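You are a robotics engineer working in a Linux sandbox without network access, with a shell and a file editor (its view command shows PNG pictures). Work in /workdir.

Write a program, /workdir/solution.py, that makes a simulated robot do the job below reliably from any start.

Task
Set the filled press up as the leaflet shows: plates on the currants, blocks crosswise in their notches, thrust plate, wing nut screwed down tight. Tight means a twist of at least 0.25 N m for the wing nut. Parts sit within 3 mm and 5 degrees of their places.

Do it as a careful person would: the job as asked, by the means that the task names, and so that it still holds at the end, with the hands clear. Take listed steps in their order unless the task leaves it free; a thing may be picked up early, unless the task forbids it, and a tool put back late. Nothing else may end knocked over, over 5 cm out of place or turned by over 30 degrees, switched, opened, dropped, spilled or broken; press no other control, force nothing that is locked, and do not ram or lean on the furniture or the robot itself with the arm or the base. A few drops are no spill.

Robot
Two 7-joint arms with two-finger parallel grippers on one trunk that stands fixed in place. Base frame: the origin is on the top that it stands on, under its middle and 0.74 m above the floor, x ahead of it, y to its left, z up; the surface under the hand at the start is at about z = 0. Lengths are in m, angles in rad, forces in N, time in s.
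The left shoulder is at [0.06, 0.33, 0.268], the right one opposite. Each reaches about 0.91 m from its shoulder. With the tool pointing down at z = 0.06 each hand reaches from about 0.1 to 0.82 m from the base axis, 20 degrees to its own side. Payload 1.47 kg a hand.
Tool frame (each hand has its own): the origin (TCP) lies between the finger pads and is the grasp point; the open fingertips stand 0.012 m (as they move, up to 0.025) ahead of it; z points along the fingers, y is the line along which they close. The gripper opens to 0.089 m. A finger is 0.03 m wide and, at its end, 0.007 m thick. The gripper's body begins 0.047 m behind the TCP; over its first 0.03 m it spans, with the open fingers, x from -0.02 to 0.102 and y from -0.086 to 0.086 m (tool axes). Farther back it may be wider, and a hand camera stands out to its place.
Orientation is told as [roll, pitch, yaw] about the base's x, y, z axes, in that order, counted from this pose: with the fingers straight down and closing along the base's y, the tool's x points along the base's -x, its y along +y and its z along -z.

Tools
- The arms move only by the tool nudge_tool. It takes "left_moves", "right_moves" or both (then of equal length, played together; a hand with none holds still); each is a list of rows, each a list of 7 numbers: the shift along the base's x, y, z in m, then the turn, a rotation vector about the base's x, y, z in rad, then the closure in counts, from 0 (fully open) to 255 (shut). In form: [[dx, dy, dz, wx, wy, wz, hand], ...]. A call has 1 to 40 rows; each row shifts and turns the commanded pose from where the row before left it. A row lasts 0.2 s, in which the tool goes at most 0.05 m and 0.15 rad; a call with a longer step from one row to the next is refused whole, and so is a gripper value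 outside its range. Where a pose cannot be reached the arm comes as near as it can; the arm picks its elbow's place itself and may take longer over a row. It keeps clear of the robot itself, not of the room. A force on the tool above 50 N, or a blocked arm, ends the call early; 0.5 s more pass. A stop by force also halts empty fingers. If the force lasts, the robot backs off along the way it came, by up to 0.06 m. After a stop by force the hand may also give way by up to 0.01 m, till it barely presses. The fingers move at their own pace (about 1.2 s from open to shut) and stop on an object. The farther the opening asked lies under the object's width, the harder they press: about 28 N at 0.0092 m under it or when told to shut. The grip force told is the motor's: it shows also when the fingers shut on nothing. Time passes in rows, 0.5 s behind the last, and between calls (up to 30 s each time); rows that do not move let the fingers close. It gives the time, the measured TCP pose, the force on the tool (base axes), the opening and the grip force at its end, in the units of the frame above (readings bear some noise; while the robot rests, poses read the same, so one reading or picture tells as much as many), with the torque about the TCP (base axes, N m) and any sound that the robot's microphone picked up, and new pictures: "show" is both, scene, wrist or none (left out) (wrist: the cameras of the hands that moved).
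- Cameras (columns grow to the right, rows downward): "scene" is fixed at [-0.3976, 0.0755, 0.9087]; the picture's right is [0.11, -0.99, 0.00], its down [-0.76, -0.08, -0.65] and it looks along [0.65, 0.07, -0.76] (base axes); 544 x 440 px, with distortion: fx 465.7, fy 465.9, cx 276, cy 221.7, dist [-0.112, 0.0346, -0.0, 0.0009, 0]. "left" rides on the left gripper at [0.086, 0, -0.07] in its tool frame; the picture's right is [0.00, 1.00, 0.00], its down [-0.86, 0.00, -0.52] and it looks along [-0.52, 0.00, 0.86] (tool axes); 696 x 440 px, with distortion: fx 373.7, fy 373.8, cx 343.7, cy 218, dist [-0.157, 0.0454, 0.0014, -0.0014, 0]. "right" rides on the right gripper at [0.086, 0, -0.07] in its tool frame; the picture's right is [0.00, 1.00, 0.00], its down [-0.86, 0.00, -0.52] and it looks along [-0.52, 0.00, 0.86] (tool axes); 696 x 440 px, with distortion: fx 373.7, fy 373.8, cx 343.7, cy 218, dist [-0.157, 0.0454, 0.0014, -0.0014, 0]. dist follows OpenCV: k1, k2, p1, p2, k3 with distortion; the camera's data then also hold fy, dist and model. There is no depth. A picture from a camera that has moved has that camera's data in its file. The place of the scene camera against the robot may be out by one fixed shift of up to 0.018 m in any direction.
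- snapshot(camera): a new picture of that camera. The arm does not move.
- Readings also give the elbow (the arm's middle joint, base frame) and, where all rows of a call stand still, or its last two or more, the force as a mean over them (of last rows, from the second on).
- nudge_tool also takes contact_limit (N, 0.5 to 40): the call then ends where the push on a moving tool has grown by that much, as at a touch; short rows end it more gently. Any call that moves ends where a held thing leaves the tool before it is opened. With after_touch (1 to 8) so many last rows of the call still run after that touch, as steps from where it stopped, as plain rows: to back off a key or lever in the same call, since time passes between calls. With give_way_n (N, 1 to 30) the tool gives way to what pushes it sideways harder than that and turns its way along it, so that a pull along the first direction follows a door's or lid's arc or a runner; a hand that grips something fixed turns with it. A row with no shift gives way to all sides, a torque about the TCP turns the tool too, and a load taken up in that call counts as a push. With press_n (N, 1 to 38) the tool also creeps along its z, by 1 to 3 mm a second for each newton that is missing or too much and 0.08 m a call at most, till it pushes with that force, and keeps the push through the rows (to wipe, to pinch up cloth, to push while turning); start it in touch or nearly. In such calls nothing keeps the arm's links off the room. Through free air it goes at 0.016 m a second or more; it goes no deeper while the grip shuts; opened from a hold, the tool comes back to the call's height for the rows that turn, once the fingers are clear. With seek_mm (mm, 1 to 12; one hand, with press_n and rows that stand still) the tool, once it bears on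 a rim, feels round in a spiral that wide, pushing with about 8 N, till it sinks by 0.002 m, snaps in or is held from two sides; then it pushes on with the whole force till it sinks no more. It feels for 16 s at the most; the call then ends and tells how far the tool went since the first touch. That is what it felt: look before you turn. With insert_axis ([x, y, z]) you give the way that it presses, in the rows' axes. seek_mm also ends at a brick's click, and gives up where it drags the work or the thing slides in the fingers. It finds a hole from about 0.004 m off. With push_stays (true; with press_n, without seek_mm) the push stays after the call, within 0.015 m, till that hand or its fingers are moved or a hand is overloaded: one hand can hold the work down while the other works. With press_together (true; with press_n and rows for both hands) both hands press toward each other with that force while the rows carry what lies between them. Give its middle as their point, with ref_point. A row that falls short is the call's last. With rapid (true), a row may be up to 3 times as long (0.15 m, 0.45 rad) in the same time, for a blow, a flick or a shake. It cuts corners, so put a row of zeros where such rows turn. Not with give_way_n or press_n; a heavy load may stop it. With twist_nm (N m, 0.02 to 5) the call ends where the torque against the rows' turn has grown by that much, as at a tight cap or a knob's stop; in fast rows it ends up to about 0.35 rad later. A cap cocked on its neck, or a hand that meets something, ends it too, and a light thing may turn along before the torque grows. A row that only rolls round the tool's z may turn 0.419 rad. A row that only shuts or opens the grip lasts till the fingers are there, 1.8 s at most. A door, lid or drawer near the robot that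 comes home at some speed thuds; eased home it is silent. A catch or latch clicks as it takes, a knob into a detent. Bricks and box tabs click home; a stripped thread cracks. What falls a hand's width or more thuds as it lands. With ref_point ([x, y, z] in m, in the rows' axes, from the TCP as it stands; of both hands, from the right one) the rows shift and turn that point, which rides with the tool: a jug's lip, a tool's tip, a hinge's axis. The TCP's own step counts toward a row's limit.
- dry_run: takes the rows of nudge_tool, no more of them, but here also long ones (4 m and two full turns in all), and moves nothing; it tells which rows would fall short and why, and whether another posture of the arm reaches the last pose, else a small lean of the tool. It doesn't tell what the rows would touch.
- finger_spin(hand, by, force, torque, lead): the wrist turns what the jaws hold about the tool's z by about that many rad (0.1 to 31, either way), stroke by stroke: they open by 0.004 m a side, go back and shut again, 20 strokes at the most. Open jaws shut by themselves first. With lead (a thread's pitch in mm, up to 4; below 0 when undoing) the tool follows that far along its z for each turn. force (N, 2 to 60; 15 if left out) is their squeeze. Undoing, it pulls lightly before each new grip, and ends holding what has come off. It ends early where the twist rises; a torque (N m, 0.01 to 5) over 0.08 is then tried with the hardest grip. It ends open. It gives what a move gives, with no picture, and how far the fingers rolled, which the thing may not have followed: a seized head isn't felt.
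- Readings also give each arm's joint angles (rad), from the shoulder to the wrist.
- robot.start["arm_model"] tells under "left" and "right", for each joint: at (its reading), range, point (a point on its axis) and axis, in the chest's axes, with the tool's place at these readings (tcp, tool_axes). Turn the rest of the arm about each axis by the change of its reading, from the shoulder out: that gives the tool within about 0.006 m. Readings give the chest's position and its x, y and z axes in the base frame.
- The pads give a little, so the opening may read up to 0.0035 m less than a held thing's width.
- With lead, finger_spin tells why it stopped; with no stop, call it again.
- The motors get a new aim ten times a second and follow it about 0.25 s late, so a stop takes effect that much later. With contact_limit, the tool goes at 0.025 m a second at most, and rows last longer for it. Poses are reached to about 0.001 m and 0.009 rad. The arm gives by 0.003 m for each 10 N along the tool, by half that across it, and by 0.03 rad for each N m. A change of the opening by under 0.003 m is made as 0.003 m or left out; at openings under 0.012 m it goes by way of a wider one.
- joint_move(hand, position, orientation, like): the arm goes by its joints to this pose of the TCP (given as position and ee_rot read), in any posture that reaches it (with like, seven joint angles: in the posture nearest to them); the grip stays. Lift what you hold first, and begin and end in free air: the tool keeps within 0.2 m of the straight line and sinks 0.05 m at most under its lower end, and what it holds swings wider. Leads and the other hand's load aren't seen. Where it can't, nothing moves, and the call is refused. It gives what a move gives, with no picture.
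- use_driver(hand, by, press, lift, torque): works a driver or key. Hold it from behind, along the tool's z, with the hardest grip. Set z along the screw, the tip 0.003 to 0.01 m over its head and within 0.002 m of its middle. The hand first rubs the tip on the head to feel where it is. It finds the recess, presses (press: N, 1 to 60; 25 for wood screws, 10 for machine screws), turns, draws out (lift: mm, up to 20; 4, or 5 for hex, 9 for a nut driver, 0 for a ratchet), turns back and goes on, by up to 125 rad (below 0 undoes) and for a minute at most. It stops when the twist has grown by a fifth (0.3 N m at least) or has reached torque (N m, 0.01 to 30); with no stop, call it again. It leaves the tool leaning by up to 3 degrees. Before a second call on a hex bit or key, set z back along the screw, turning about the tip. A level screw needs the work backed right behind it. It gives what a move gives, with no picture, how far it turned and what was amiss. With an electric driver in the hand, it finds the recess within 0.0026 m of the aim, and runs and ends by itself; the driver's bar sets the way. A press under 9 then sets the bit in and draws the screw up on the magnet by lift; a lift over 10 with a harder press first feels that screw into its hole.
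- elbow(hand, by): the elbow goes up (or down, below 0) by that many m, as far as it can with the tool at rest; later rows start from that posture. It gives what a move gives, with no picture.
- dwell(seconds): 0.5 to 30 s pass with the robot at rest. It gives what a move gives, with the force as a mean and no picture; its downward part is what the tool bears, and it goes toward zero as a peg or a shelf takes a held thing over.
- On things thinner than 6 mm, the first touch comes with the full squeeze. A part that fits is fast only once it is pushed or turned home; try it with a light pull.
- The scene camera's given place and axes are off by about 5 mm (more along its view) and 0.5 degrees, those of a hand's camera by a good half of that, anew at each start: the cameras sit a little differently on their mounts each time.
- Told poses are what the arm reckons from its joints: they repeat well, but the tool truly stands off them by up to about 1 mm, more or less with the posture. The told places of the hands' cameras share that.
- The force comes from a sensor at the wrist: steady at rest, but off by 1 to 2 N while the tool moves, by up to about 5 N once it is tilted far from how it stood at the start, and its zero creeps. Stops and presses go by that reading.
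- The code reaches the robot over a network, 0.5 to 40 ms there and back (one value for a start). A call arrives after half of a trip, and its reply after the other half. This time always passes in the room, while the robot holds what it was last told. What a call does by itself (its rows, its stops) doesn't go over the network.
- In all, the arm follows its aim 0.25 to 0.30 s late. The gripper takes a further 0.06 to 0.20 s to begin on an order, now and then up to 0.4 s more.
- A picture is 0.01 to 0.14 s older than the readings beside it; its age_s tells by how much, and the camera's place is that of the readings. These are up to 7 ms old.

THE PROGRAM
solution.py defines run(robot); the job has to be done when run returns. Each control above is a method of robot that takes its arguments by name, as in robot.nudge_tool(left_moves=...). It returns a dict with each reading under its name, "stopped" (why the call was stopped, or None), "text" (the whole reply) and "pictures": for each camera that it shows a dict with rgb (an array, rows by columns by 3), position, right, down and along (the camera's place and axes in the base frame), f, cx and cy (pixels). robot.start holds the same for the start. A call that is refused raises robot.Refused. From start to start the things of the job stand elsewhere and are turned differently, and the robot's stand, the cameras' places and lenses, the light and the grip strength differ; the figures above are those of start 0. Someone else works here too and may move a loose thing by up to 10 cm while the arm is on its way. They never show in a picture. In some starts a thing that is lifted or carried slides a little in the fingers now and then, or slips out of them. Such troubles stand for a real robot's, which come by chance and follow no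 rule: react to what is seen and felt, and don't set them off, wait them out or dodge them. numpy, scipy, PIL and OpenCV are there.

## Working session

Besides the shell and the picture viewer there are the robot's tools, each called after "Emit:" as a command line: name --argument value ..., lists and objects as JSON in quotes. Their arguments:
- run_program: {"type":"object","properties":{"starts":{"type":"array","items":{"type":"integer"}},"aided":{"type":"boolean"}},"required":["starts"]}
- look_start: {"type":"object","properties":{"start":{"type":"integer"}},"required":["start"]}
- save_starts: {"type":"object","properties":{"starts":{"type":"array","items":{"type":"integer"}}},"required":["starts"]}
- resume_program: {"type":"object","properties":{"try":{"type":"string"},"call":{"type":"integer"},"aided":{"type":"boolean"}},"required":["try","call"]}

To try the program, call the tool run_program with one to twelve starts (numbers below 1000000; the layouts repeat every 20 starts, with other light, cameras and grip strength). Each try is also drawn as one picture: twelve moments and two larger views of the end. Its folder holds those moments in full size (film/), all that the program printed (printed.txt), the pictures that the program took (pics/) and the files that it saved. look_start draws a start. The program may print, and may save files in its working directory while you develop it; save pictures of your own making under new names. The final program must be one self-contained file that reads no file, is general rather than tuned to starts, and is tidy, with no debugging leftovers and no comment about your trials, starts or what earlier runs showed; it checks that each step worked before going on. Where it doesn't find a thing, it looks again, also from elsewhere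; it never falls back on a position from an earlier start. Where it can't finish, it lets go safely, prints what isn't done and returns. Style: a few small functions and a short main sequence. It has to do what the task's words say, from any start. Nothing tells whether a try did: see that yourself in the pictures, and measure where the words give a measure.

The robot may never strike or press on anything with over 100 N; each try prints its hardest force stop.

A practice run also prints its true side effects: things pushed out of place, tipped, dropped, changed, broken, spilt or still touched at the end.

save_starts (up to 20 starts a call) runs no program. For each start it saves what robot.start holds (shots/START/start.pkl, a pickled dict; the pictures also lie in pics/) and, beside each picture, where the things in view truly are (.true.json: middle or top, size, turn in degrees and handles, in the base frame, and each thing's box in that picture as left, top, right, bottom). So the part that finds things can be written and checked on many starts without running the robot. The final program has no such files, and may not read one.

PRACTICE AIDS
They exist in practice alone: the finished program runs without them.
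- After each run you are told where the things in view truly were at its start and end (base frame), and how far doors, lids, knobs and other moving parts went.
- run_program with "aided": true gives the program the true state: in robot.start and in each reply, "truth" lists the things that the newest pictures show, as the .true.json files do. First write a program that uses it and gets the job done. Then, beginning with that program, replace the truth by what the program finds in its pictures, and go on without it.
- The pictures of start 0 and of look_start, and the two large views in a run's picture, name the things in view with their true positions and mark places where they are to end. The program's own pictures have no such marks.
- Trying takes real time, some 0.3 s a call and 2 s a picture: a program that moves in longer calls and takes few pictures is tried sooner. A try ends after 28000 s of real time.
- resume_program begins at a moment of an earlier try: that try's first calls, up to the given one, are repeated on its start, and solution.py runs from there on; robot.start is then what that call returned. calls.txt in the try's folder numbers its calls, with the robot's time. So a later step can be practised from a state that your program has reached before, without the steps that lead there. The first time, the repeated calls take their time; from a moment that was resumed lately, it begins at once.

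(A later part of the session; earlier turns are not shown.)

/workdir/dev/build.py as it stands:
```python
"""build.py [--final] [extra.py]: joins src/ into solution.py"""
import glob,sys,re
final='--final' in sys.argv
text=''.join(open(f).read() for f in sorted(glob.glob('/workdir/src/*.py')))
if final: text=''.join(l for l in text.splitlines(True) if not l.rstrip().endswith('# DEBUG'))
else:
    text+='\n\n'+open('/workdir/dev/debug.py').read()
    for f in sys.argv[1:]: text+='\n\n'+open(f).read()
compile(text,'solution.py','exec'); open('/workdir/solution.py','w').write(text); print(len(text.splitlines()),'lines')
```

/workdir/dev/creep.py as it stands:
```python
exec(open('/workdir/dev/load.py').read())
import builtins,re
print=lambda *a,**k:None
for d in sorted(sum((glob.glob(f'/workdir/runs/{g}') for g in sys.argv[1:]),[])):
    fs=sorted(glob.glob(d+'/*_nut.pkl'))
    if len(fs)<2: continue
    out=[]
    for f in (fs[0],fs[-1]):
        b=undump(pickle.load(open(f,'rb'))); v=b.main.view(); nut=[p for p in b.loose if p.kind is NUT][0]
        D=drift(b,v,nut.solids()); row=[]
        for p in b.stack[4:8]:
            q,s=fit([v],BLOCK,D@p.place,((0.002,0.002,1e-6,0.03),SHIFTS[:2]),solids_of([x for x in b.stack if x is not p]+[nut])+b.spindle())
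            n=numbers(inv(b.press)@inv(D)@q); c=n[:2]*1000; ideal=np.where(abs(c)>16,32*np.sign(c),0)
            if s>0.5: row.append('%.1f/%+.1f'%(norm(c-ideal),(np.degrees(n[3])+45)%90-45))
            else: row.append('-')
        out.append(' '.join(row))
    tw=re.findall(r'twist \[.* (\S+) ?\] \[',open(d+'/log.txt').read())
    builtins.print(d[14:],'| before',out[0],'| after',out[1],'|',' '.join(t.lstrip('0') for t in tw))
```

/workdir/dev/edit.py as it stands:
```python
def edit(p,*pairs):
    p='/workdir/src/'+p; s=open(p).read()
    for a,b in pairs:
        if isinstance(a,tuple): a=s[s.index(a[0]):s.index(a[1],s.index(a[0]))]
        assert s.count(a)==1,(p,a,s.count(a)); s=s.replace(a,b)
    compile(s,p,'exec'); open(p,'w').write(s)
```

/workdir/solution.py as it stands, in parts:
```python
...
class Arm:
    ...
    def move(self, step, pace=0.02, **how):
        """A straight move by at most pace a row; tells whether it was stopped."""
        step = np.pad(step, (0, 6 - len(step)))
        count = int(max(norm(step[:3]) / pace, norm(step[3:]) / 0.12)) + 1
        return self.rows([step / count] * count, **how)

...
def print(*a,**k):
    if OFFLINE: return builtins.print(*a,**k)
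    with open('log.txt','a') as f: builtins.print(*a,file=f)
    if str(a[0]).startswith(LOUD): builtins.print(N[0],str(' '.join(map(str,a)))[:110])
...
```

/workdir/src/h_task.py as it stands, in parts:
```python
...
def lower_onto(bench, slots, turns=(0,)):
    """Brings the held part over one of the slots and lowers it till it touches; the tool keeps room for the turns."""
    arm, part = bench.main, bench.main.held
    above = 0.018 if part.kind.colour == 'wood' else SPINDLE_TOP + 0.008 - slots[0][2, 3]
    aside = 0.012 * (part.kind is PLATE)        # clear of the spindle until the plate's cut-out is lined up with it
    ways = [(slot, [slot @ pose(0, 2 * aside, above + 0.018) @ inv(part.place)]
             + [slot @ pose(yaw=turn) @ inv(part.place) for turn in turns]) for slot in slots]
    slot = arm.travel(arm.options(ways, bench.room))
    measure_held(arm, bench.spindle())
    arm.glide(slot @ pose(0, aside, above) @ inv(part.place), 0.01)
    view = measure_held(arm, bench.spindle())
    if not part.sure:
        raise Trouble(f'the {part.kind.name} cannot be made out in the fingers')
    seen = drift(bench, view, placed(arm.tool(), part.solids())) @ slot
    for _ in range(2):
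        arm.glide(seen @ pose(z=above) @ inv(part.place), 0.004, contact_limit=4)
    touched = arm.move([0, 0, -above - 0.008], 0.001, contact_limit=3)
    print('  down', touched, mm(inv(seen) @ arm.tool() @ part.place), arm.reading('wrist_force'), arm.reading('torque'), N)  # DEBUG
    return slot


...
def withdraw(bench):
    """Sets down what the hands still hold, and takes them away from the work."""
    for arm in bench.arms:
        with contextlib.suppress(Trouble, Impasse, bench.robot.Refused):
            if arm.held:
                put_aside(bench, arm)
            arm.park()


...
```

```bash
cd /workdir && ls runs/034_start203 | head -30 && ls runs | tail -12 && ls dev && python3 dev/creep.py '034*' && df -h /workdir | tail -1
```

```text
0025_survey.pkl
0029_hover.pkl
0035_held.pkl
0037_held.pkl
0039_held.pkl
0046_placed.pkl
0050_hover.pkl
0057_trouble.pkl
0069_examine.pkl
0073_hover.pkl
0079_held.pkl
0082_held.pkl
0084_held.pkl
0091_placed.pkl
0095_hover.pkl
0101_held.pkl
0103_held.pkl
0105_held.pkl
0112_placed.pkl
0116_hover.pkl
0122_held.pkl
0125_held.pkl
0127_held.pkl
0134_placed.pkl
0138_hover.pkl
0144_held.pkl
0145_trouble.pkl
0154_examine.pkl
0158_hover.pkl
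0164_held.pkl
030_start186
031_start186
032_start186
033_start200
034_start201
034_start203
034_start204
034_start206
034_start207
034_start208
034_start210
034_start212
base.py
build.py
creep.py
debug.py
dims.py
drops.py
edit.py
exam.py
fake.py
g_task_old.py
geo.py
inject.py
kin0.py
load.py
mont.py
resume.py
src_v1
world0.pkl
world1.pkl
world10.pkl
world11.pkl
world12.pkl
world13.pkl
world14.pkl
world15.pkl
world16.pkl
world17.pkl
world18.pkl
world19.pkl
world2.pkl
world3.pkl
world4.pkl
world5.pkl
world6.pkl
world7.pkl
world8.pkl
world9.pkl
034_start201 | before 0.2/+0.2 0.2/+0.6 0.5/+0.1 0.4/+0.1 | after 0.1/+0.0 0.5/+0.2 0.5/+0.0 0.5/+0.4 | .01 .21 .34 .4 .38 .39 .45 .46 .51
034_start203 | before 0.9/+0.9 1.4/+0.7 0.6/-0.6 0.8/-0.5 | after 0.6/+1.2 0.7/+0.3 0.5/+0.2 1.2/+0.5 | .03 .14 .32 .32 .39 .39 .46 .48 .54
034_start204 | before 0.4/+0.3 0.6/+0.1 0.7/+0.5 1.0/-0.0 | after - 2.9/+0.1 0.9/+0.9 1.2/+0.0 | .23 .32 .34 .33 .38 .4 .45 .47 .49 .52
034_start206 | before 0.5/+0.1 1.0/-0.3 0.3/-0.5 0.7/+0.1 | after 0.2/+0.6 0.8/+0.3 0.5/+0.4 0.7/+1.5 | -0.01 .08 .37 .41 .44 .45 .52
034_start207 | before 0.4/-0.1 0.8/+0.5 1.1/+0.0 0.7/+0.1 | after 1.0/-0.9 2.3/+1.9 2.2/-1.6 1.0/-1.9 | -0.01 .18 .24 .27 .3 .36 .34 .38 .43 .48 .52
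034_start208 | before 1.1/+0.0 0.7/-0.1 0.6/+0.0 1.2/-0.1 | after 1.4/+0.1 1.6/-0.3 1.1/+0.9 2.2/+1.0 | .01 .01 .26 .36 .39 .41 .4 .29 .19 .44 .56
034_start210 | before 0.3/+0.0 0.7/-0.2 0.3/+0.1 0.6/+0.2 | after 0.3/+0.7 0.0/-0.2 0.3/+1.5 1.0/+0.9 | -0.01 .12 .23 .24 .28 .29 .32 .36 .4 .43 .47 .49 .53
034_start212 | before 0.3/+0.3 0.3/-0.1 0.9/-0.2 0.3/-0.1 | after 0.7/-0.9 0.9/-1.0 0.5/-1.5 0.8/-1.4 | .02 .24 .29 .31 .34 .36 .39 .43 .47 .48 .56
/dev/vda        252G  9.6G   72G  12% /
```

View /workdir/runs/034_start203/film.png

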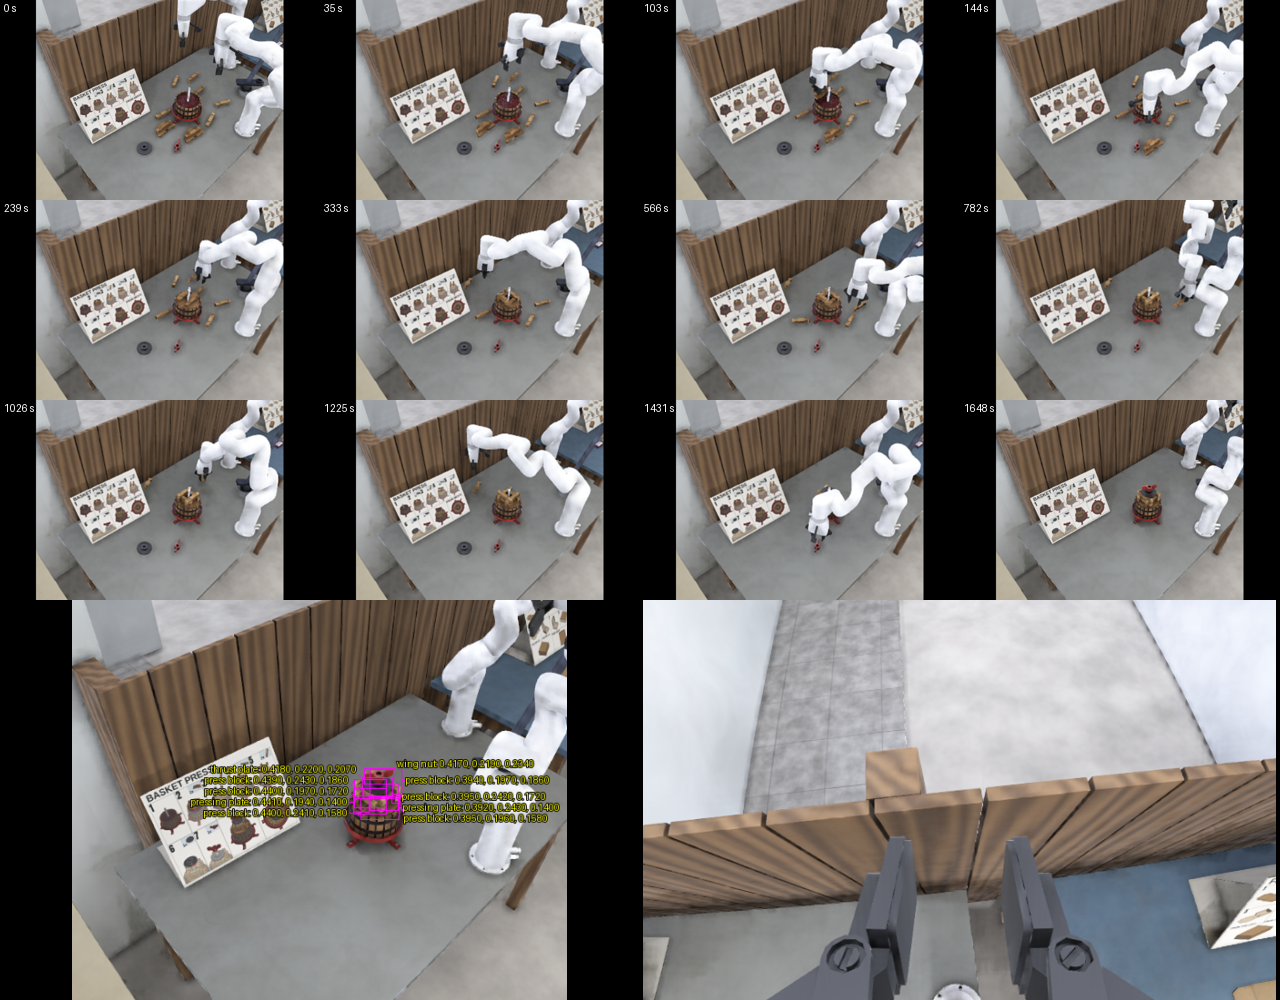

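```bash
cd /workdir && cp -r src /tmp/src_034 && python3 dev/build.py --final && grep -n "DEBUG\|dump(\|mm(\|pickle\|open(" solution.py; awk 'length>120' solution.py | wc -l; python3 -m pyflakes solution.py 2>&1 | head; python3 - <<'E'
import ast,re,collections
src=open('/workdir/solution.py').read(); t=ast.parse(src)
names=collections.Counter(re.findall(r'[A-Za-z_]\w*',src))
for n in ast.walk(t):
    if isinstance(n,(ast.FunctionDef,ast.ClassDef)) and names[n.name]<2: print('unused def',n.name)
for n in t.body:
    if isinstance(n,ast.Assign):
        for x in ast.walk(n.targets[0]):
            if isinstance(x,ast.Name) and names[x.id]<2: print('unused const',x.id)
for f in ast.walk(t):
    if isinstance(f,ast.FunctionDef):
        st={x.id for x in ast.walk(f) if isinstance(x,ast.Name) and isinstance(x.ctx,ast.Store)}|{a.arg for a in f.args.args}
        ld={x.id for x in ast.walk(f) if isinstance(x,ast.Name) and isinstance(x.ctx,ast.Load)}
        u=st-ld-{'_','self'}
        if u: print('unused local',f.name,u)
print(sorted([(f.end_lineno-f.lineno+1,f.name) for f in ast.walk(t) if isinstance(f,ast.FunctionDef)])[-8:])
E
grep -n "print(" solution.py; sed -n 312,398p solution.py
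```

```text
1596 lines
0
python3.13: No module named pyflakes
unused local search {'score'}
unused local lower_onto {'touched'}
[(21, 'shove'), (22, 'rough_poses'), (23, 'hand_over'), (24, 'notice'), (24, 'search'), (26, 'route'), (27, 'options'), (28, 'find_furniture')]
1428:            print(f'Trying again: {trouble}.')
1592:        print('The press is set up and the wing nut is tight.')
1594:        print(f'Not done: {", ".join(to_do)}; {impasse}.')
SPOUT = np.linspace([0.073, 0.073, 0.04], [0.086, 0.086, 0.04], 9)
FEET = np.vstack([arc(radius, 0.004, turn - 0.07, turn + 0.07, 5) for radius in (0.1, 0.11) for turn in all_round(4)])
SPOUT_PATTERN = [('red', SPOUT, 0.5), ('red', FEET, 0.4), ('paper', arc(0.033, 0.024) + [0.1, 0.1, 0], 0.3)]

SHEET = pose(y=0.097, yaw=np.pi, roll=np.pi / 3)        # the leaflet leans back on a stand; y runs up its face
LEAFLET = Shape('paper', carry(SHEET, edges(rectangle(-0.21, 0.21, 0, 0.297, 0), 0.006, closed=True)),
                [solid(rectangle(-0.213, 0.213, -0.1, 0.099, 0), rectangle(-0.213, 0.213, -0.1, -0.054, 0.267))])
LEAFLET_PATTERN = [('paper', carry(SHEET, np.linspace([x0, y, 0], [x1, y, 0], 30)), weight) for x0, x1, y, weight in (
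    (-0.2, 0.2, 0.145, 0.4), (0.03, 0.2, 0.285, 0.15), (-0.2, 0.2, -0.02, -0.15), (0.07, 0.085, 0.06, 0.15),
    (-0.055, -0.035, 0.06, 0.15), (-0.135, -0.11, 0.06, 0.15), (0.105, 0.175, 0.06, -0.3), (-0.01, 0.05, 0.06, -0.3),
    (-0.175, -0.135, 0.2, -0.15), (-0.235, -0.22, 0.145, -0.05), (0.22, 0.235, 0.145, -0.05))]
WALL = box(-2, 2, -0.1, -0.02, -1, 0.545)       # stands a little behind the table's edge
WALL_PATTERN = [('wood', np.linspace([-0.4, y, 0], [0.4, y, 0], 100), weight) for y, weight in (
    (-0.15, 0.25), (-0.08, 0.25), (-0.03, 0.25), (-0.006, 0.25), (0.006, -0.5), (0.03, -0.5))]
TABLE = box(-2, 2, -2, 2, -1, 0)
MAST = [cylinder(0.053, 0, 0.06), box(-0.11, 0.076, -0.029, 0.029, 0.06, 0.105),        # the robot's camera post
        solid(arc(0.025, 0.1) + [-0.012, 0, 0], arc(0.04, 0.9) + [-0.2, 0, 0])]


# ---------------------------------------------------------------- seeing

ROUND_BALL = np.vstack([arc(np.cos(rise), np.sin(rise), count=11) for rise in np.linspace(-1.3, 1.3, 6)])


def colour_channels(rgb, free):
    """How much each pixel looks like each material, and pictures in which each material's top is bright.

    Colours are taken relative to the picture's greys, which are mostly the table.
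    """
    smooth = cv2.GaussianBlur(rgb.astype(np.float32), (0, 0), 0.8) + 4
    r, g, b = cv2.split(smooth)
    total = r + g + b
    grey = smooth[(abs(r - b) < 0.1 * total) & (abs(r - g) < 0.06 * total) & (total > 170) & (total < 690) & free]
    grey = grey[np.argsort(grey.sum(1))[len(grey) // 7:len(grey) // 2]]
    r, g, b = cv2.split(smooth / np.float32(np.median(grey, axis=0) if len(grey) > 700 else 125))
    total = r + g + b
    paper = np.clip(np.log(total / 3), -0.1, 0.3) / 0.3
    return {'wood': np.clip(((r - b) / total - 0.07) / 0.05, 0, 1) * (g - b > 0.25 * (r - b)),
            'red': np.clip(((r - g) / total - 0.14) / 0.06, 0, 1),
            'dark': np.clip(np.log(3 / total) / 0.5, 0, 1) * (r - b < 0.06 * total),
            'paper': paper, 'paper edge': 0.15 * paper,
            'wood edge': 0.3 * r + 0.7 * g - 0.7 * b, 'red edge': r - 0.8 * g, 'dark edge': -g}


def camera_of(picture):
    camera = pose(*picture['position'])
    camera[:3, :3] = Rotation.from_matrix(np.c_[picture['right'], picture['down'], picture['along']]).as_matrix()
    return camera


class View:
    """One picture, with its camera's pose and with what the robot hides in it (solids and balls)."""

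    def __init__(self, picture, camera, blind=(), balls=()):
        self.picture, self.camera, self.blind, self.channels = picture, camera, list(blind), {}
        self.free = np.zeros(picture['rgb'].shape[:2], np.uint8)
        self.free[5:-5, 5:-5] = 1
        for *middle, radius in balls:
            pixels = self.project(middle + (radius + 0.01) * ROUND_BALL)
            if (pixels > -1e3).all(1).any():
                cv2.fillConvexPoly(self.free, cv2.convexHull(pixels[pixels[:, 0] > -1e3].astype(np.int32)), 0)

    def channel(self, name):
        if not self.channels:
            self.channels = colour_channels(self.picture['rgb'], self.free > 0)
        return self.channels[name]

    def project(self, points, camera=None):
        """Pixels of points in the base frame; far outside the picture for what it cannot show."""
        local = carry(inv(self.camera if camera is None else camera), points)
        depth = np.maximum(local[..., 2], 1e-3)
        x, y = np.clip(local[..., 0] / depth, -3, 3), np.clip(local[..., 1] / depth, -3, 3)
        picture, r2 = self.picture, x * x + y * y
        k1, k2, p1, p2 = picture['dist'][:4]
        gain = 1 + k1 * r2 + k2 * r2 * r2
        u = x * gain + 2 * p1 * x * y + p2 * (r2 + 2 * x * x)
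        v = y * gain + 2 * p2 * x * y + p1 * (r2 + 2 * y * y)
        pixels = np.stack([picture['f'] * u + picture['cx'], picture['fy'] * v + picture['cy']], axis=-1)
        return np.where((local[..., 2:] > 0.02) & (r2[..., None] < 2.2), pixels, -1e3)

    def pixels(self, points):
        return np.clip(self.project(points) + 0.5, 0, np.array(self.free.shape[::-1]) - 1).astype(int).T

    def shows(self, points, solids=()):
        column, row = self.pixels(points)
        inside = self.free[row, column] > 0
        inside[inside] = ~hidden(self.camera[:3, 3], points[inside], self.blind + list(solids))
```

```bash
cd /workdir && grep -h "  down" runs/02[5-9]*/log.txt runs/03*/log.txt | awk '{print $2}' | sort | uniq -c; grep "down False" runs/02[5-9]*/log.txt runs/03*/log.txt | head; grep -h "stopped:" runs/034*/log.txt | sed 's/call [0-9]* //; s/row [0-9]*/row N/' | cut -c1-120 | sort | uniq -c | sort -rn | head; grep -h "REFUSED" runs/034*/log.txt | sort | uniq -c; cat runs/034_start203/printed.txt | tail -3; ls runs/034_start203 | grep -v pkl; stat -c '%y %n' runs/034*/film.png runs/034*/0025_survey.pkl 2>/dev/null
```

```text
    277 True
     13    nudge_tool stopped: stopped in row N (left hand): the held thing left the tool; the commanded pose is now the measure
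      8    nudge_tool stopped: stopped in row N (left hand): the torque grew by the amount asked; the commanded pose is now the 
      2    nudge_tool stopped: stopped in row N (right hand): the held thing left the tool; the commanded pose is now the measur
      2    joint_move stopped: stopped (left hand): the held thing left the tool; the commanded pose is now the measured one
      1    joint_move stopped: stopped (right hand): the held thing left the tool; the commanded pose is now the measured one
505 SHOVE right False [679.6 -49.9 10.4 | 67.82 0.38 89.18] [718.8 -82.0 30.8 | -44.68 -28.65 0.00] [-0.0711  0.07
522 BRING left press block tipped [609.0 -13.0 9.8 | 71.78 -0.05 87.90] [522]
742 The press is set up and the wing nut is tight.
calls.txt
film
film.png
log.txt
pics
printed.txt
solution.py
1970-01-01 00:00:00.000000000 +0000 runs/034_start201/film.png
1970-01-01 00:00:00.000000000 +0000 runs/034_start203/film.png
1970-01-01 00:00:00.000000000 +0000 runs/034_start204/film.png
1970-01-01 00:00:00.000000000 +0000 runs/034_start206/film.png
1970-01-01 00:00:00.000000000 +0000 runs/034_start207/film.png
1970-01-01 00:00:00.000000000 +0000 runs/034_start208/film.png
1970-01-01 00:00:00.000000000 +0000 runs/034_start210/film.png
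1970-01-01 00:00:00.000000000 +0000 runs/034_start212/film.png
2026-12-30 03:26:25.540221689 +0000 runs/034_start203/0025_survey.pkl
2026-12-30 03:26:21.275667857 +0000 runs/034_start206/0025_survey.pkl
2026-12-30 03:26:30.003667465 +0000 runs/034_start208/0025_survey.pkl
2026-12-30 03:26:13.923668187 +0000 runs/034_start210/0025_survey.pkl
```

```bash
cd /workdir && for d in runs/033* runs/034*; do echo $d $(ls -t $d/*.pkl | tail -1 | xargs stat -c %y | cut -c12-19) $(ls -t $d/*.pkl | head -1 | xargs stat -c %y | cut -c12-19); done
python3 - <<'E'
import sys; sys.path.insert(0,'/workdir/dev')
from edit import edit
edit('h_task.py',
 ("    touched = arm.move([0, 0, -above - 0.008], 0.001, contact_limit=3)\n    print('  down', touched, ",
  "    arm.move([0, 0, -above - 0.008], 0.001, contact_limit=3)\n    print('  down', "),
 ("""    \"\"\"Sets down what the hands still hold, and takes them away from the work.\"\"\"
    for arm in bench.arms:
""","""    \"\"\"Sets down what the hands still hold, and takes them away from the work.\"\"\"
    for arm in 2 * bench.arms:      # twice round, as a part may have to change hands
"""))
E
python3 dev/build.py --final && sed -n '/^def lower_onto/,/^def fill/p;/^def withdraw/,$p' solution.py
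```

```text
runs/033_start200 02:38:20 03:13:37
runs/034_start201 03:26:16 04:01:26
runs/034_start203 03:26:25 04:28:56
runs/034_start204 03:26:21 03:56:20
runs/034_start206 03:26:21 04:13:01
runs/034_start207 03:25:27 04:18:32
runs/034_start208 03:26:30 03:53:59
runs/034_start210 03:26:13 03:58:30
runs/034_start212 03:25:41 03:56:00
1596 lines
def lower_onto(bench, slots, turns=(0,)):
    """Brings the held part over one of the slots and lowers it till it touches; the tool keeps room for the turns."""
    arm, part = bench.main, bench.main.held
    above = 0.018 if part.kind.colour == 'wood' else SPINDLE_TOP + 0.008 - slots[0][2, 3]
    aside = 0.012 * (part.kind is PLATE)        # clear of the spindle until the plate's cut-out is lined up with it
    ways = [(slot, [slot @ pose(0, 2 * aside, above + 0.018) @ inv(part.place)]
             + [slot @ pose(yaw=turn) @ inv(part.place) for turn in turns]) for slot in slots]
    slot = arm.travel(arm.options(ways, bench.room))
    measure_held(arm, bench.spindle())
    arm.glide(slot @ pose(0, aside, above) @ inv(part.place), 0.01)
    view = measure_held(arm, bench.spindle())
    if not part.sure:
        raise Trouble(f'the {part.kind.name} cannot be made out in the fingers')
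    seen = drift(bench, view, placed(arm.tool(), part.solids())) @ slot
    for _ in range(2):
        arm.glide(seen @ pose(z=above) @ inv(part.place), 0.004, contact_limit=4)
    arm.move([0, 0, -above - 0.008], 0.001, contact_limit=3)
    return slot


def fill(bench, kind, slots):
def withdraw(bench):
    """Sets down what the hands still hold, and takes them away from the work."""
    for arm in 2 * bench.arms:      # twice round, as a part may have to change hands
        with contextlib.suppress(Trouble, Impasse, bench.robot.Refused):
            if arm.held:
                put_aside(bench, arm)
            arm.park()


def run(robot):
    bench = Bench(robot)
    to_do = ['plates', 'first blocks', 'second blocks', 'third blocks', 'thrust plate', 'wing nut']
    try:
        attempt(bench, survey)
        for _ in build(bench):
            to_do.pop(0)
        print('The press is set up and the wing nut is tight.')
    except Impasse as impasse:
        print(f'Not done: {", ".join(to_do)}; {impasse}.')
    finally:
        withdraw(bench)
```

Emit:
run_program --starts '[302,305,309,311,313,314,315,317]'

```text
start 302: the program ran to its end; ended at 797 s after 374 calls; force stops 0; side effects: none; picture: runs/035_start302/film.png
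truly, at the start (base frame, m): pressing plate middle [0.431, 0.384, 0.016], turned 135.0 degrees; pressing plate middle [0.542, 0.452, 0.016], turned -14.0 degrees; press block middle [0.22, 0.17, 0.012], turned 129.0 degrees; press block middle [0.275, 0.353, 0.012], turned 64.0 degrees; press block middle [0.185, 0.062, 0.012], turned -55.0 degrees; press block middle [0.096, -0.129, 0.012], turned -5.0 degrees; press block middle [0.394, -0.088, 0.012], turned -57.0 degrees; press block middle [0.289, -0.14, 0.012], turned 119.0 degrees; thrust plate middle [0.737, 0.495, 0.009], turned -19.0 degrees; wing nut middle [0.629, 0.553, 0.018], turned -93.0 degrees
truly, at the end (base frame, m): pressing plate middle [0.393, 0.243, 0.14], turned 45.0 degrees; pressing plate middle [0.441, 0.195, 0.14], turned -136.0 degrees; press block middle [0.395, 0.196, 0.186], turned -45.0 degrees; press block middle [0.439, 0.242, 0.186], turned 135.0 degrees; press block middle [0.395, 0.242, 0.172], turned 45.0 degrees; press block middle [0.44, 0.197, 0.172], turned 45.0 degrees; press block middle [0.44, 0.242, 0.158], turned -45.0 degrees; press block middle [0.395, 0.197, 0.158], turned 135.0 degrees; thrust plate middle [0.418, 0.22, 0.207], turned -32.0 degrees; wing nut middle [0.417, 0.219, 0.234], turned 12.0 degrees
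Trying again: the pressing plate slipped out of the fingers.
Trying again: the thrust plate slipped out of the fingers.
The press is set up and the wing nut is tight.

start 305: the program ran to its end; ended at 857 s after 401 calls; force stops 0; side effects: none; picture: runs/035_start305/film.png
truly, at the start (base frame, m): pressing plate middle [0.386, 0.389, 0.016], turned -25.0 degrees; pressing plate middle [0.664, 0.33, 0.016], turned -128.0 degrees; press block middle [0.359, -0.137, 0.012], turned 68.0 degrees; press block middle [0.31, 0.037, 0.012], turned 176.0 degrees; press block middle [0.537, 0.077, 0.012], turned -120.0 degrees; press block middle [0.215, 0.315, 0.012], turned 69.0 degrees; press block middle [0.114, -0.175, 0.012], turned 58.0 degrees; press block middle [0.134, 0.14, 0.012], turned 31.0 degrees; thrust plate middle [0.44, 0.519, 0.009], turned -140.0 degrees; wing nut middle [0.649, 0.584, 0.018], turned -147.0 degrees; juice dish middle [0.417, 0.078, 0.013], turned -135.0 degrees
truly, at the end (base frame, m): pressing plate middle [0.393, 0.244, 0.14], turned 45.0 degrees; pressing plate middle [0.442, 0.195, 0.14], turned -135.0 degrees; press block middle [0.44, 0.197, 0.172], turned 46.0 degrees; press block middle [0.395, 0.197, 0.158], turned 135.0 degrees; press block middle [0.44, 0.242, 0.158], turned -45.0 degrees; press block middle [0.395, 0.197, 0.186], turned -44.0 degrees; press block middle [0.44, 0.243, 0.186], turned -44.0 degrees; press block middle [0.395, 0.242, 0.172], turned -135.0 degrees; thrust plate middle [0.418, 0.22, 0.207], turned 179.0 degrees; wing nut middle [0.417, 0.219, 0.234], turned -167.0 degrees
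Trying again: the press block was not between the fingers.
Trying again: the press block slipped out of the fingers.
The press is set up and the wing nut is tight.

start 309: the program ran to its end; ended at 720 s after 359 calls; force stops 0; side effects: none; picture: runs/035_start309/film.png
truly, at the start (base frame, m): pressing plate middle [0.386, 0.45, 0.016], turned -57.0 degrees; pressing plate middle [0.567, 0.299, 0.016], turned -30.0 degrees; press block middle [0.442, -0.064, 0.012], turned -130.0 degrees; press block middle [0.362, -0.02, 0.012], turned -15.0 degrees; press block middle [0.33, -0.2, 0.012], turned -46.0 degrees; press block middle [0.128, 0.126, 0.012], turned -156.0 degrees; press block middle [0.108, -0.084, 0.012], turned 13.0 degrees; press block middle [0.313, -0.099, 0.012], turned -36.0 degrees; thrust plate middle [0.574, 0.543, 0.009], turned -175.0 degrees; wing nut middle [0.785, 0.483, 0.018], turned 27.0 degrees; juice dish middle [0.417, 0.078, 0.013], turned -135.0 degrees
truly, at the end (base frame, m): pressing plate middle [0.441, 0.194, 0.14], turned -135.0 degrees; pressing plate middle [0.393, 0.243, 0.14], turned 45.0 degrees; press block middle [0.439, 0.196, 0.172], turned -136.0 degrees; press block middle [0.439, 0.241, 0.158], turned -46.0 degrees; press block middle [0.395, 0.242, 0.172], turned 44.0 degrees; press block middle [0.441, 0.241, 0.186], turned -46.0 degrees; press block middle [0.394, 0.198, 0.186], turned 133.0 degrees; press block middle [0.394, 0.196, 0.158], turned -46.0 degrees; thrust plate middle [0.418, 0.219, 0.207], turned 135.0 degrees; wing nut middle [0.417, 0.219, 0.234], turned 6.0 degrees
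The press is set up and the wing nut is tight.

start 311: the program ran to its end; ended at 715 s after 347 calls; force stops 0; side effects: none; picture: runs/035_start311/film.png
truly, at the start (base frame, m): pressing plate middle [0.328, 0.341, 0.016], turned -99.0 degrees; pressing plate middle [0.565, 0.29, 0.016], turned -114.0 degrees; press block middle [0.197, 0.073, 0.012], turned 38.0 degrees; press block middle [0.182, -0.016, 0.012], turned -140.0 degrees; press block middle [0.296, -0.087, 0.012], turned -87.0 degrees; press block middle [0.317, -0.216, 0.012], turned -41.0 degrees; press block middle [0.17, 0.157, 0.012], turned -123.0 degrees; press block middle [0.108, -0.144, 0.012], turned -40.0 degrees; thrust plate middle [0.554, 0.479, 0.009], turned -138.0 degrees; wing nut middle [0.679, 0.385, 0.018], turned -116.0 degrees; juice dish middle [0.346, 0.007, 0.013], turned -135.0 degrees
truly, at the end (base frame, m): pressing plate middle [0.322, 0.172, 0.14], turned 45.0 degrees; pressing plate middle [0.371, 0.124, 0.14], turned -135.0 degrees; press block middle [0.369, 0.172, 0.186], turned 135.0 degrees; press block middle [0.324, 0.126, 0.158], turned -45.0 degrees; press block middle [0.369, 0.171, 0.158], turned -45.0 degrees; press block middle [0.369, 0.126, 0.172], turned 46.0 degrees; press block middle [0.323, 0.126, 0.186], turned 136.0 degrees; press block middle [0.323, 0.171, 0.172], turned 45.0 degrees; thrust plate middle [0.346, 0.149, 0.207], turned -180.0 degrees; wing nut middle [0.346, 0.149, 0.234], turned -176.0 degrees
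The press is set up and the wing nut is tight.

start 313: the program ran to its end; ended at 968 s after 446 calls; force stops 0; side effects: none; picture: runs/035_start313/film.png
truly, at the start (base frame, m): pressing plate middle [0.466, 0.467, 0.016], turned -168.0 degrees; pressing plate middle [0.558, 0.353, 0.016], turned -122.0 degrees; press block middle [0.335, 0.387, 0.012], turned -160.0 degrees; press block middle [0.22, 0.079, 0.012], turned 59.0 degrees; press block middle [0.211, -0.072, 0.012], turned 60.0 degrees; press block middle [0.216, 0.244, 0.012], turned -175.0 degrees; press block middle [0.376, -0.202, 0.012], turned -60.0 degrees; press block middle [0.334, -0.008, 0.012], turned -129.0 degrees; thrust plate middle [0.669, 0.472, 0.009], turned -48.0 degrees; wing nut middle [0.755, 0.403, 0.018], turned -167.0 degrees
truly, at the end (base frame, m): pressing plate middle [0.393, 0.244, 0.14], turned 45.0 degrees; pressing plate middle [0.442, 0.195, 0.14], turned -135.0 degrees; press block middle [0.394, 0.197, 0.186], turned 133.0 degrees; press block middle [0.395, 0.197, 0.158], turned -46.0 degrees; press block middle [0.44, 0.195, 0.172], turned 44.0 degrees; press block middle [0.44, 0.241, 0.186], turned 133.0 degrees; press block middle [0.395, 0.242, 0.172], turned 44.0 degrees; press block middle [0.44, 0.241, 0.158], turned -46.0 degrees; thrust plate middle [0.418, 0.219, 0.207], turned -80.0 degrees; wing nut middle [0.417, 0.219, 0.234], turned -177.0 degrees
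Trying again: the pressing plate was not between the fingers.
Trying again: the press block slipped out of the fingers.
The press is set up and the wing nut is tight.

start 314: the program ran to its end; ended at 676 s after 331 calls; force stops 0; side effects: none; picture: runs/035_start314/film.png
truly, at the start (base frame, m): pressing plate middle [0.405, 0.405, 0.016], turned 90.0 degrees; pressing plate middle [0.632, 0.387, 0.016], turned 6.0 degrees; press block middle [0.575, 0.087, 0.012], turned 5.0 degrees; press block middle [0.402, -0.112, 0.012], turned -66.0 degrees; press block middle [0.229, -0.002, 0.012], turned 30.0 degrees; press block middle [0.225, 0.131, 0.012], turned -113.0 degrees; press block middle [0.491, -0.006, 0.012], turned -70.0 degrees; press block middle [0.034, -0.102, 0.012], turned 46.0 degrees; thrust plate middle [0.585, 0.601, 0.009], turned -28.0 degrees; wing nut middle [0.751, 0.542, 0.018], turned 113.0 degrees; juice dish middle [0.417, 0.078, 0.013], turned -135.0 degrees
truly, at the end (base frame, m): pressing plate middle [0.393, 0.244, 0.14], turned 45.0 degrees; pressing plate middle [0.442, 0.195, 0.14], turned -135.0 degrees; press block middle [0.44, 0.196, 0.172], turned 44.0 degrees; press block middle [0.396, 0.243, 0.172], turned 44.0 degrees; press block middle [0.395, 0.197, 0.158], turned 133.0 degrees; press block middle [0.394, 0.198, 0.186], turned 133.0 degrees; press block middle [0.441, 0.242, 0.158], turned -46.0 degrees; press block middle [0.441, 0.242, 0.186], turned -47.0 degrees; thrust plate middle [0.417, 0.219, 0.207], turned -75.0 degrees; wing nut middle [0.417, 0.219, 0.234], turned -178.0 degrees
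The press is set up and the wing nut is tight.

start 315: the program ran to its end; ended at 688 s after 332 calls; force stops 0; side effects: none; picture: runs/035_start315/film.png
truly, at the start (base frame, m): pressing plate middle [0.544, 0.433, 0.016], turned -123.0 degrees; pressing plate middle [0.589, 0.283, 0.016], turned -117.0 degrees; press block middle [0.259, 0.299, 0.012], turned 108.0 degrees; press block middle [0.253, 0.103, 0.012], turned -124.0 degrees; press block middle [0.445, -0.055, 0.012], turned 39.0 degrees; press block middle [0.119, -0.045, 0.012], turned -137.0 degrees; press block middle [0.28, -0.052, 0.012], turned 65.0 degrees; press block middle [0.237, -0.149, 0.012], turned -55.0 degrees; thrust plate middle [0.715, 0.536, 0.009], turned -69.0 degrees; wing nut middle [0.794, 0.455, 0.018], turned -119.0 degrees; juice dish middle [0.417, 0.078, 0.013], turned -135.0 degrees
truly, at the end (base frame, m): pressing plate middle [0.442, 0.194, 0.14], turned -135.0 degrees; pressing plate middle [0.393, 0.243, 0.14], turned 45.0 degrees; press block middle [0.44, 0.244, 0.186], turned -44.0 degrees; press block middle [0.44, 0.197, 0.172], turned -135.0 degrees; press block middle [0.394, 0.197, 0.158], turned 135.0 degrees; press block middle [0.395, 0.198, 0.186], turned -44.0 degrees; press block middle [0.44, 0.242, 0.158], turned -45.0 degrees; press block middle [0.394, 0.242, 0.172], turned 45.0 degrees; thrust plate middle [0.417, 0.22, 0.207], turned -115.0 degrees; wing nut middle [0.417, 0.219, 0.234], turned -179.0 degrees
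The press is set up and the wing nut is tight.

start 317: the program ran to its end; ended at 880 s after 443 calls; force stops 0; side effects: none; picture: runs/035_start317/film.png
truly, at the start (base frame, m): pressing plate middle [0.564, 0.108, 0.016], turned -38.0 degrees; pressing plate middle [0.691, -0.124, 0.016], turned -34.0 degrees; press block middle [0.318, 0.117, 0.012], turned 41.0 degrees; press block middle [0.247, -0.06, 0.012], turned 89.0 degrees; press block middle [0.32, -0.002, 0.012], turned -114.0 degrees; press block middle [0.25, -0.189, 0.012], turned -135.0 degrees; press block middle [0.128, 0.006, 0.012], turned -137.0 degrees; press block middle [0.114, -0.131, 0.012], turned 129.0 degrees; thrust plate middle [0.804, 0.037, 0.009], turned 14.0 degrees; wing nut middle [0.678, -0.021, 0.018], turned -1.0 degrees; juice dish middle [0.35, -0.14, 0.013], turned 180.0 degrees
truly, at the end (base frame, m): pressing plate middle [0.45, -0.006, 0.14], turned 0.0 degrees; pressing plate middle [0.451, -0.075, 0.14], turned -180.0 degrees; press block middle [0.419, -0.041, 0.158], turned 90.0 degrees; press block middle [0.483, -0.04, 0.158], turned 90.0 degrees; press block middle [0.483, -0.04, 0.186], turned -89.0 degrees; press block middle [0.451, -0.073, 0.172], turned -179.0 degrees; press block middle [0.419, -0.041, 0.186], turned -89.0 degrees; press block middle [0.45, -0.009, 0.172], turned -180.0 degrees; thrust plate middle [0.45, -0.041, 0.207], turned -35.0 degrees; wing nut middle [0.45, -0.04, 0.234], turned -16.0 degrees
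Trying again: the thrust plate slipped out of the fingers.
Trying again: the wing nut was not between the fingers.
The press is set up and the wing nut is tight.
```

```bash
cd /workdir && md5sum solution.py runs/035_start302/solution.py && cp solution.py /tmp/final_035.py && tail -25 runs/035_start302/calls.txt | cut -c1-220
```

```text
ec6541ee16819fb684f12c1b5410decc  solution.py
ec6541ee16819fb684f12c1b5410decc  runs/035_start302/solution.py
350 756.5 s nudge_tool
351 757.2 s nudge_tool
352 760.0 s nudge_tool
353 765.8 s nudge_tool
354 766.7 s nudge_tool
355 767.9 s nudge_tool
356 770.1 s nudge_tool
357 770.8 s nudge_tool
358 773.6 s nudge_tool
359 776.1 s nudge_tool
360 777.4 s nudge_tool
361 778.8 s nudge_tool
362 780.2 s nudge_tool
363 781.5 s nudge_tool
364 782.9 s nudge_tool
365 784.2 s nudge_tool
366 785.6 s nudge_tool
367 787.0 s nudge_tool
368 788.3 s nudge_tool
369 789.7 s nudge_tool
370 791.3 s nudge_tool
371 792.6 s nudge_tool
372 793.4 s nudge_tool
373 795.6 s joint_move
374 797.1 s joint_move
```

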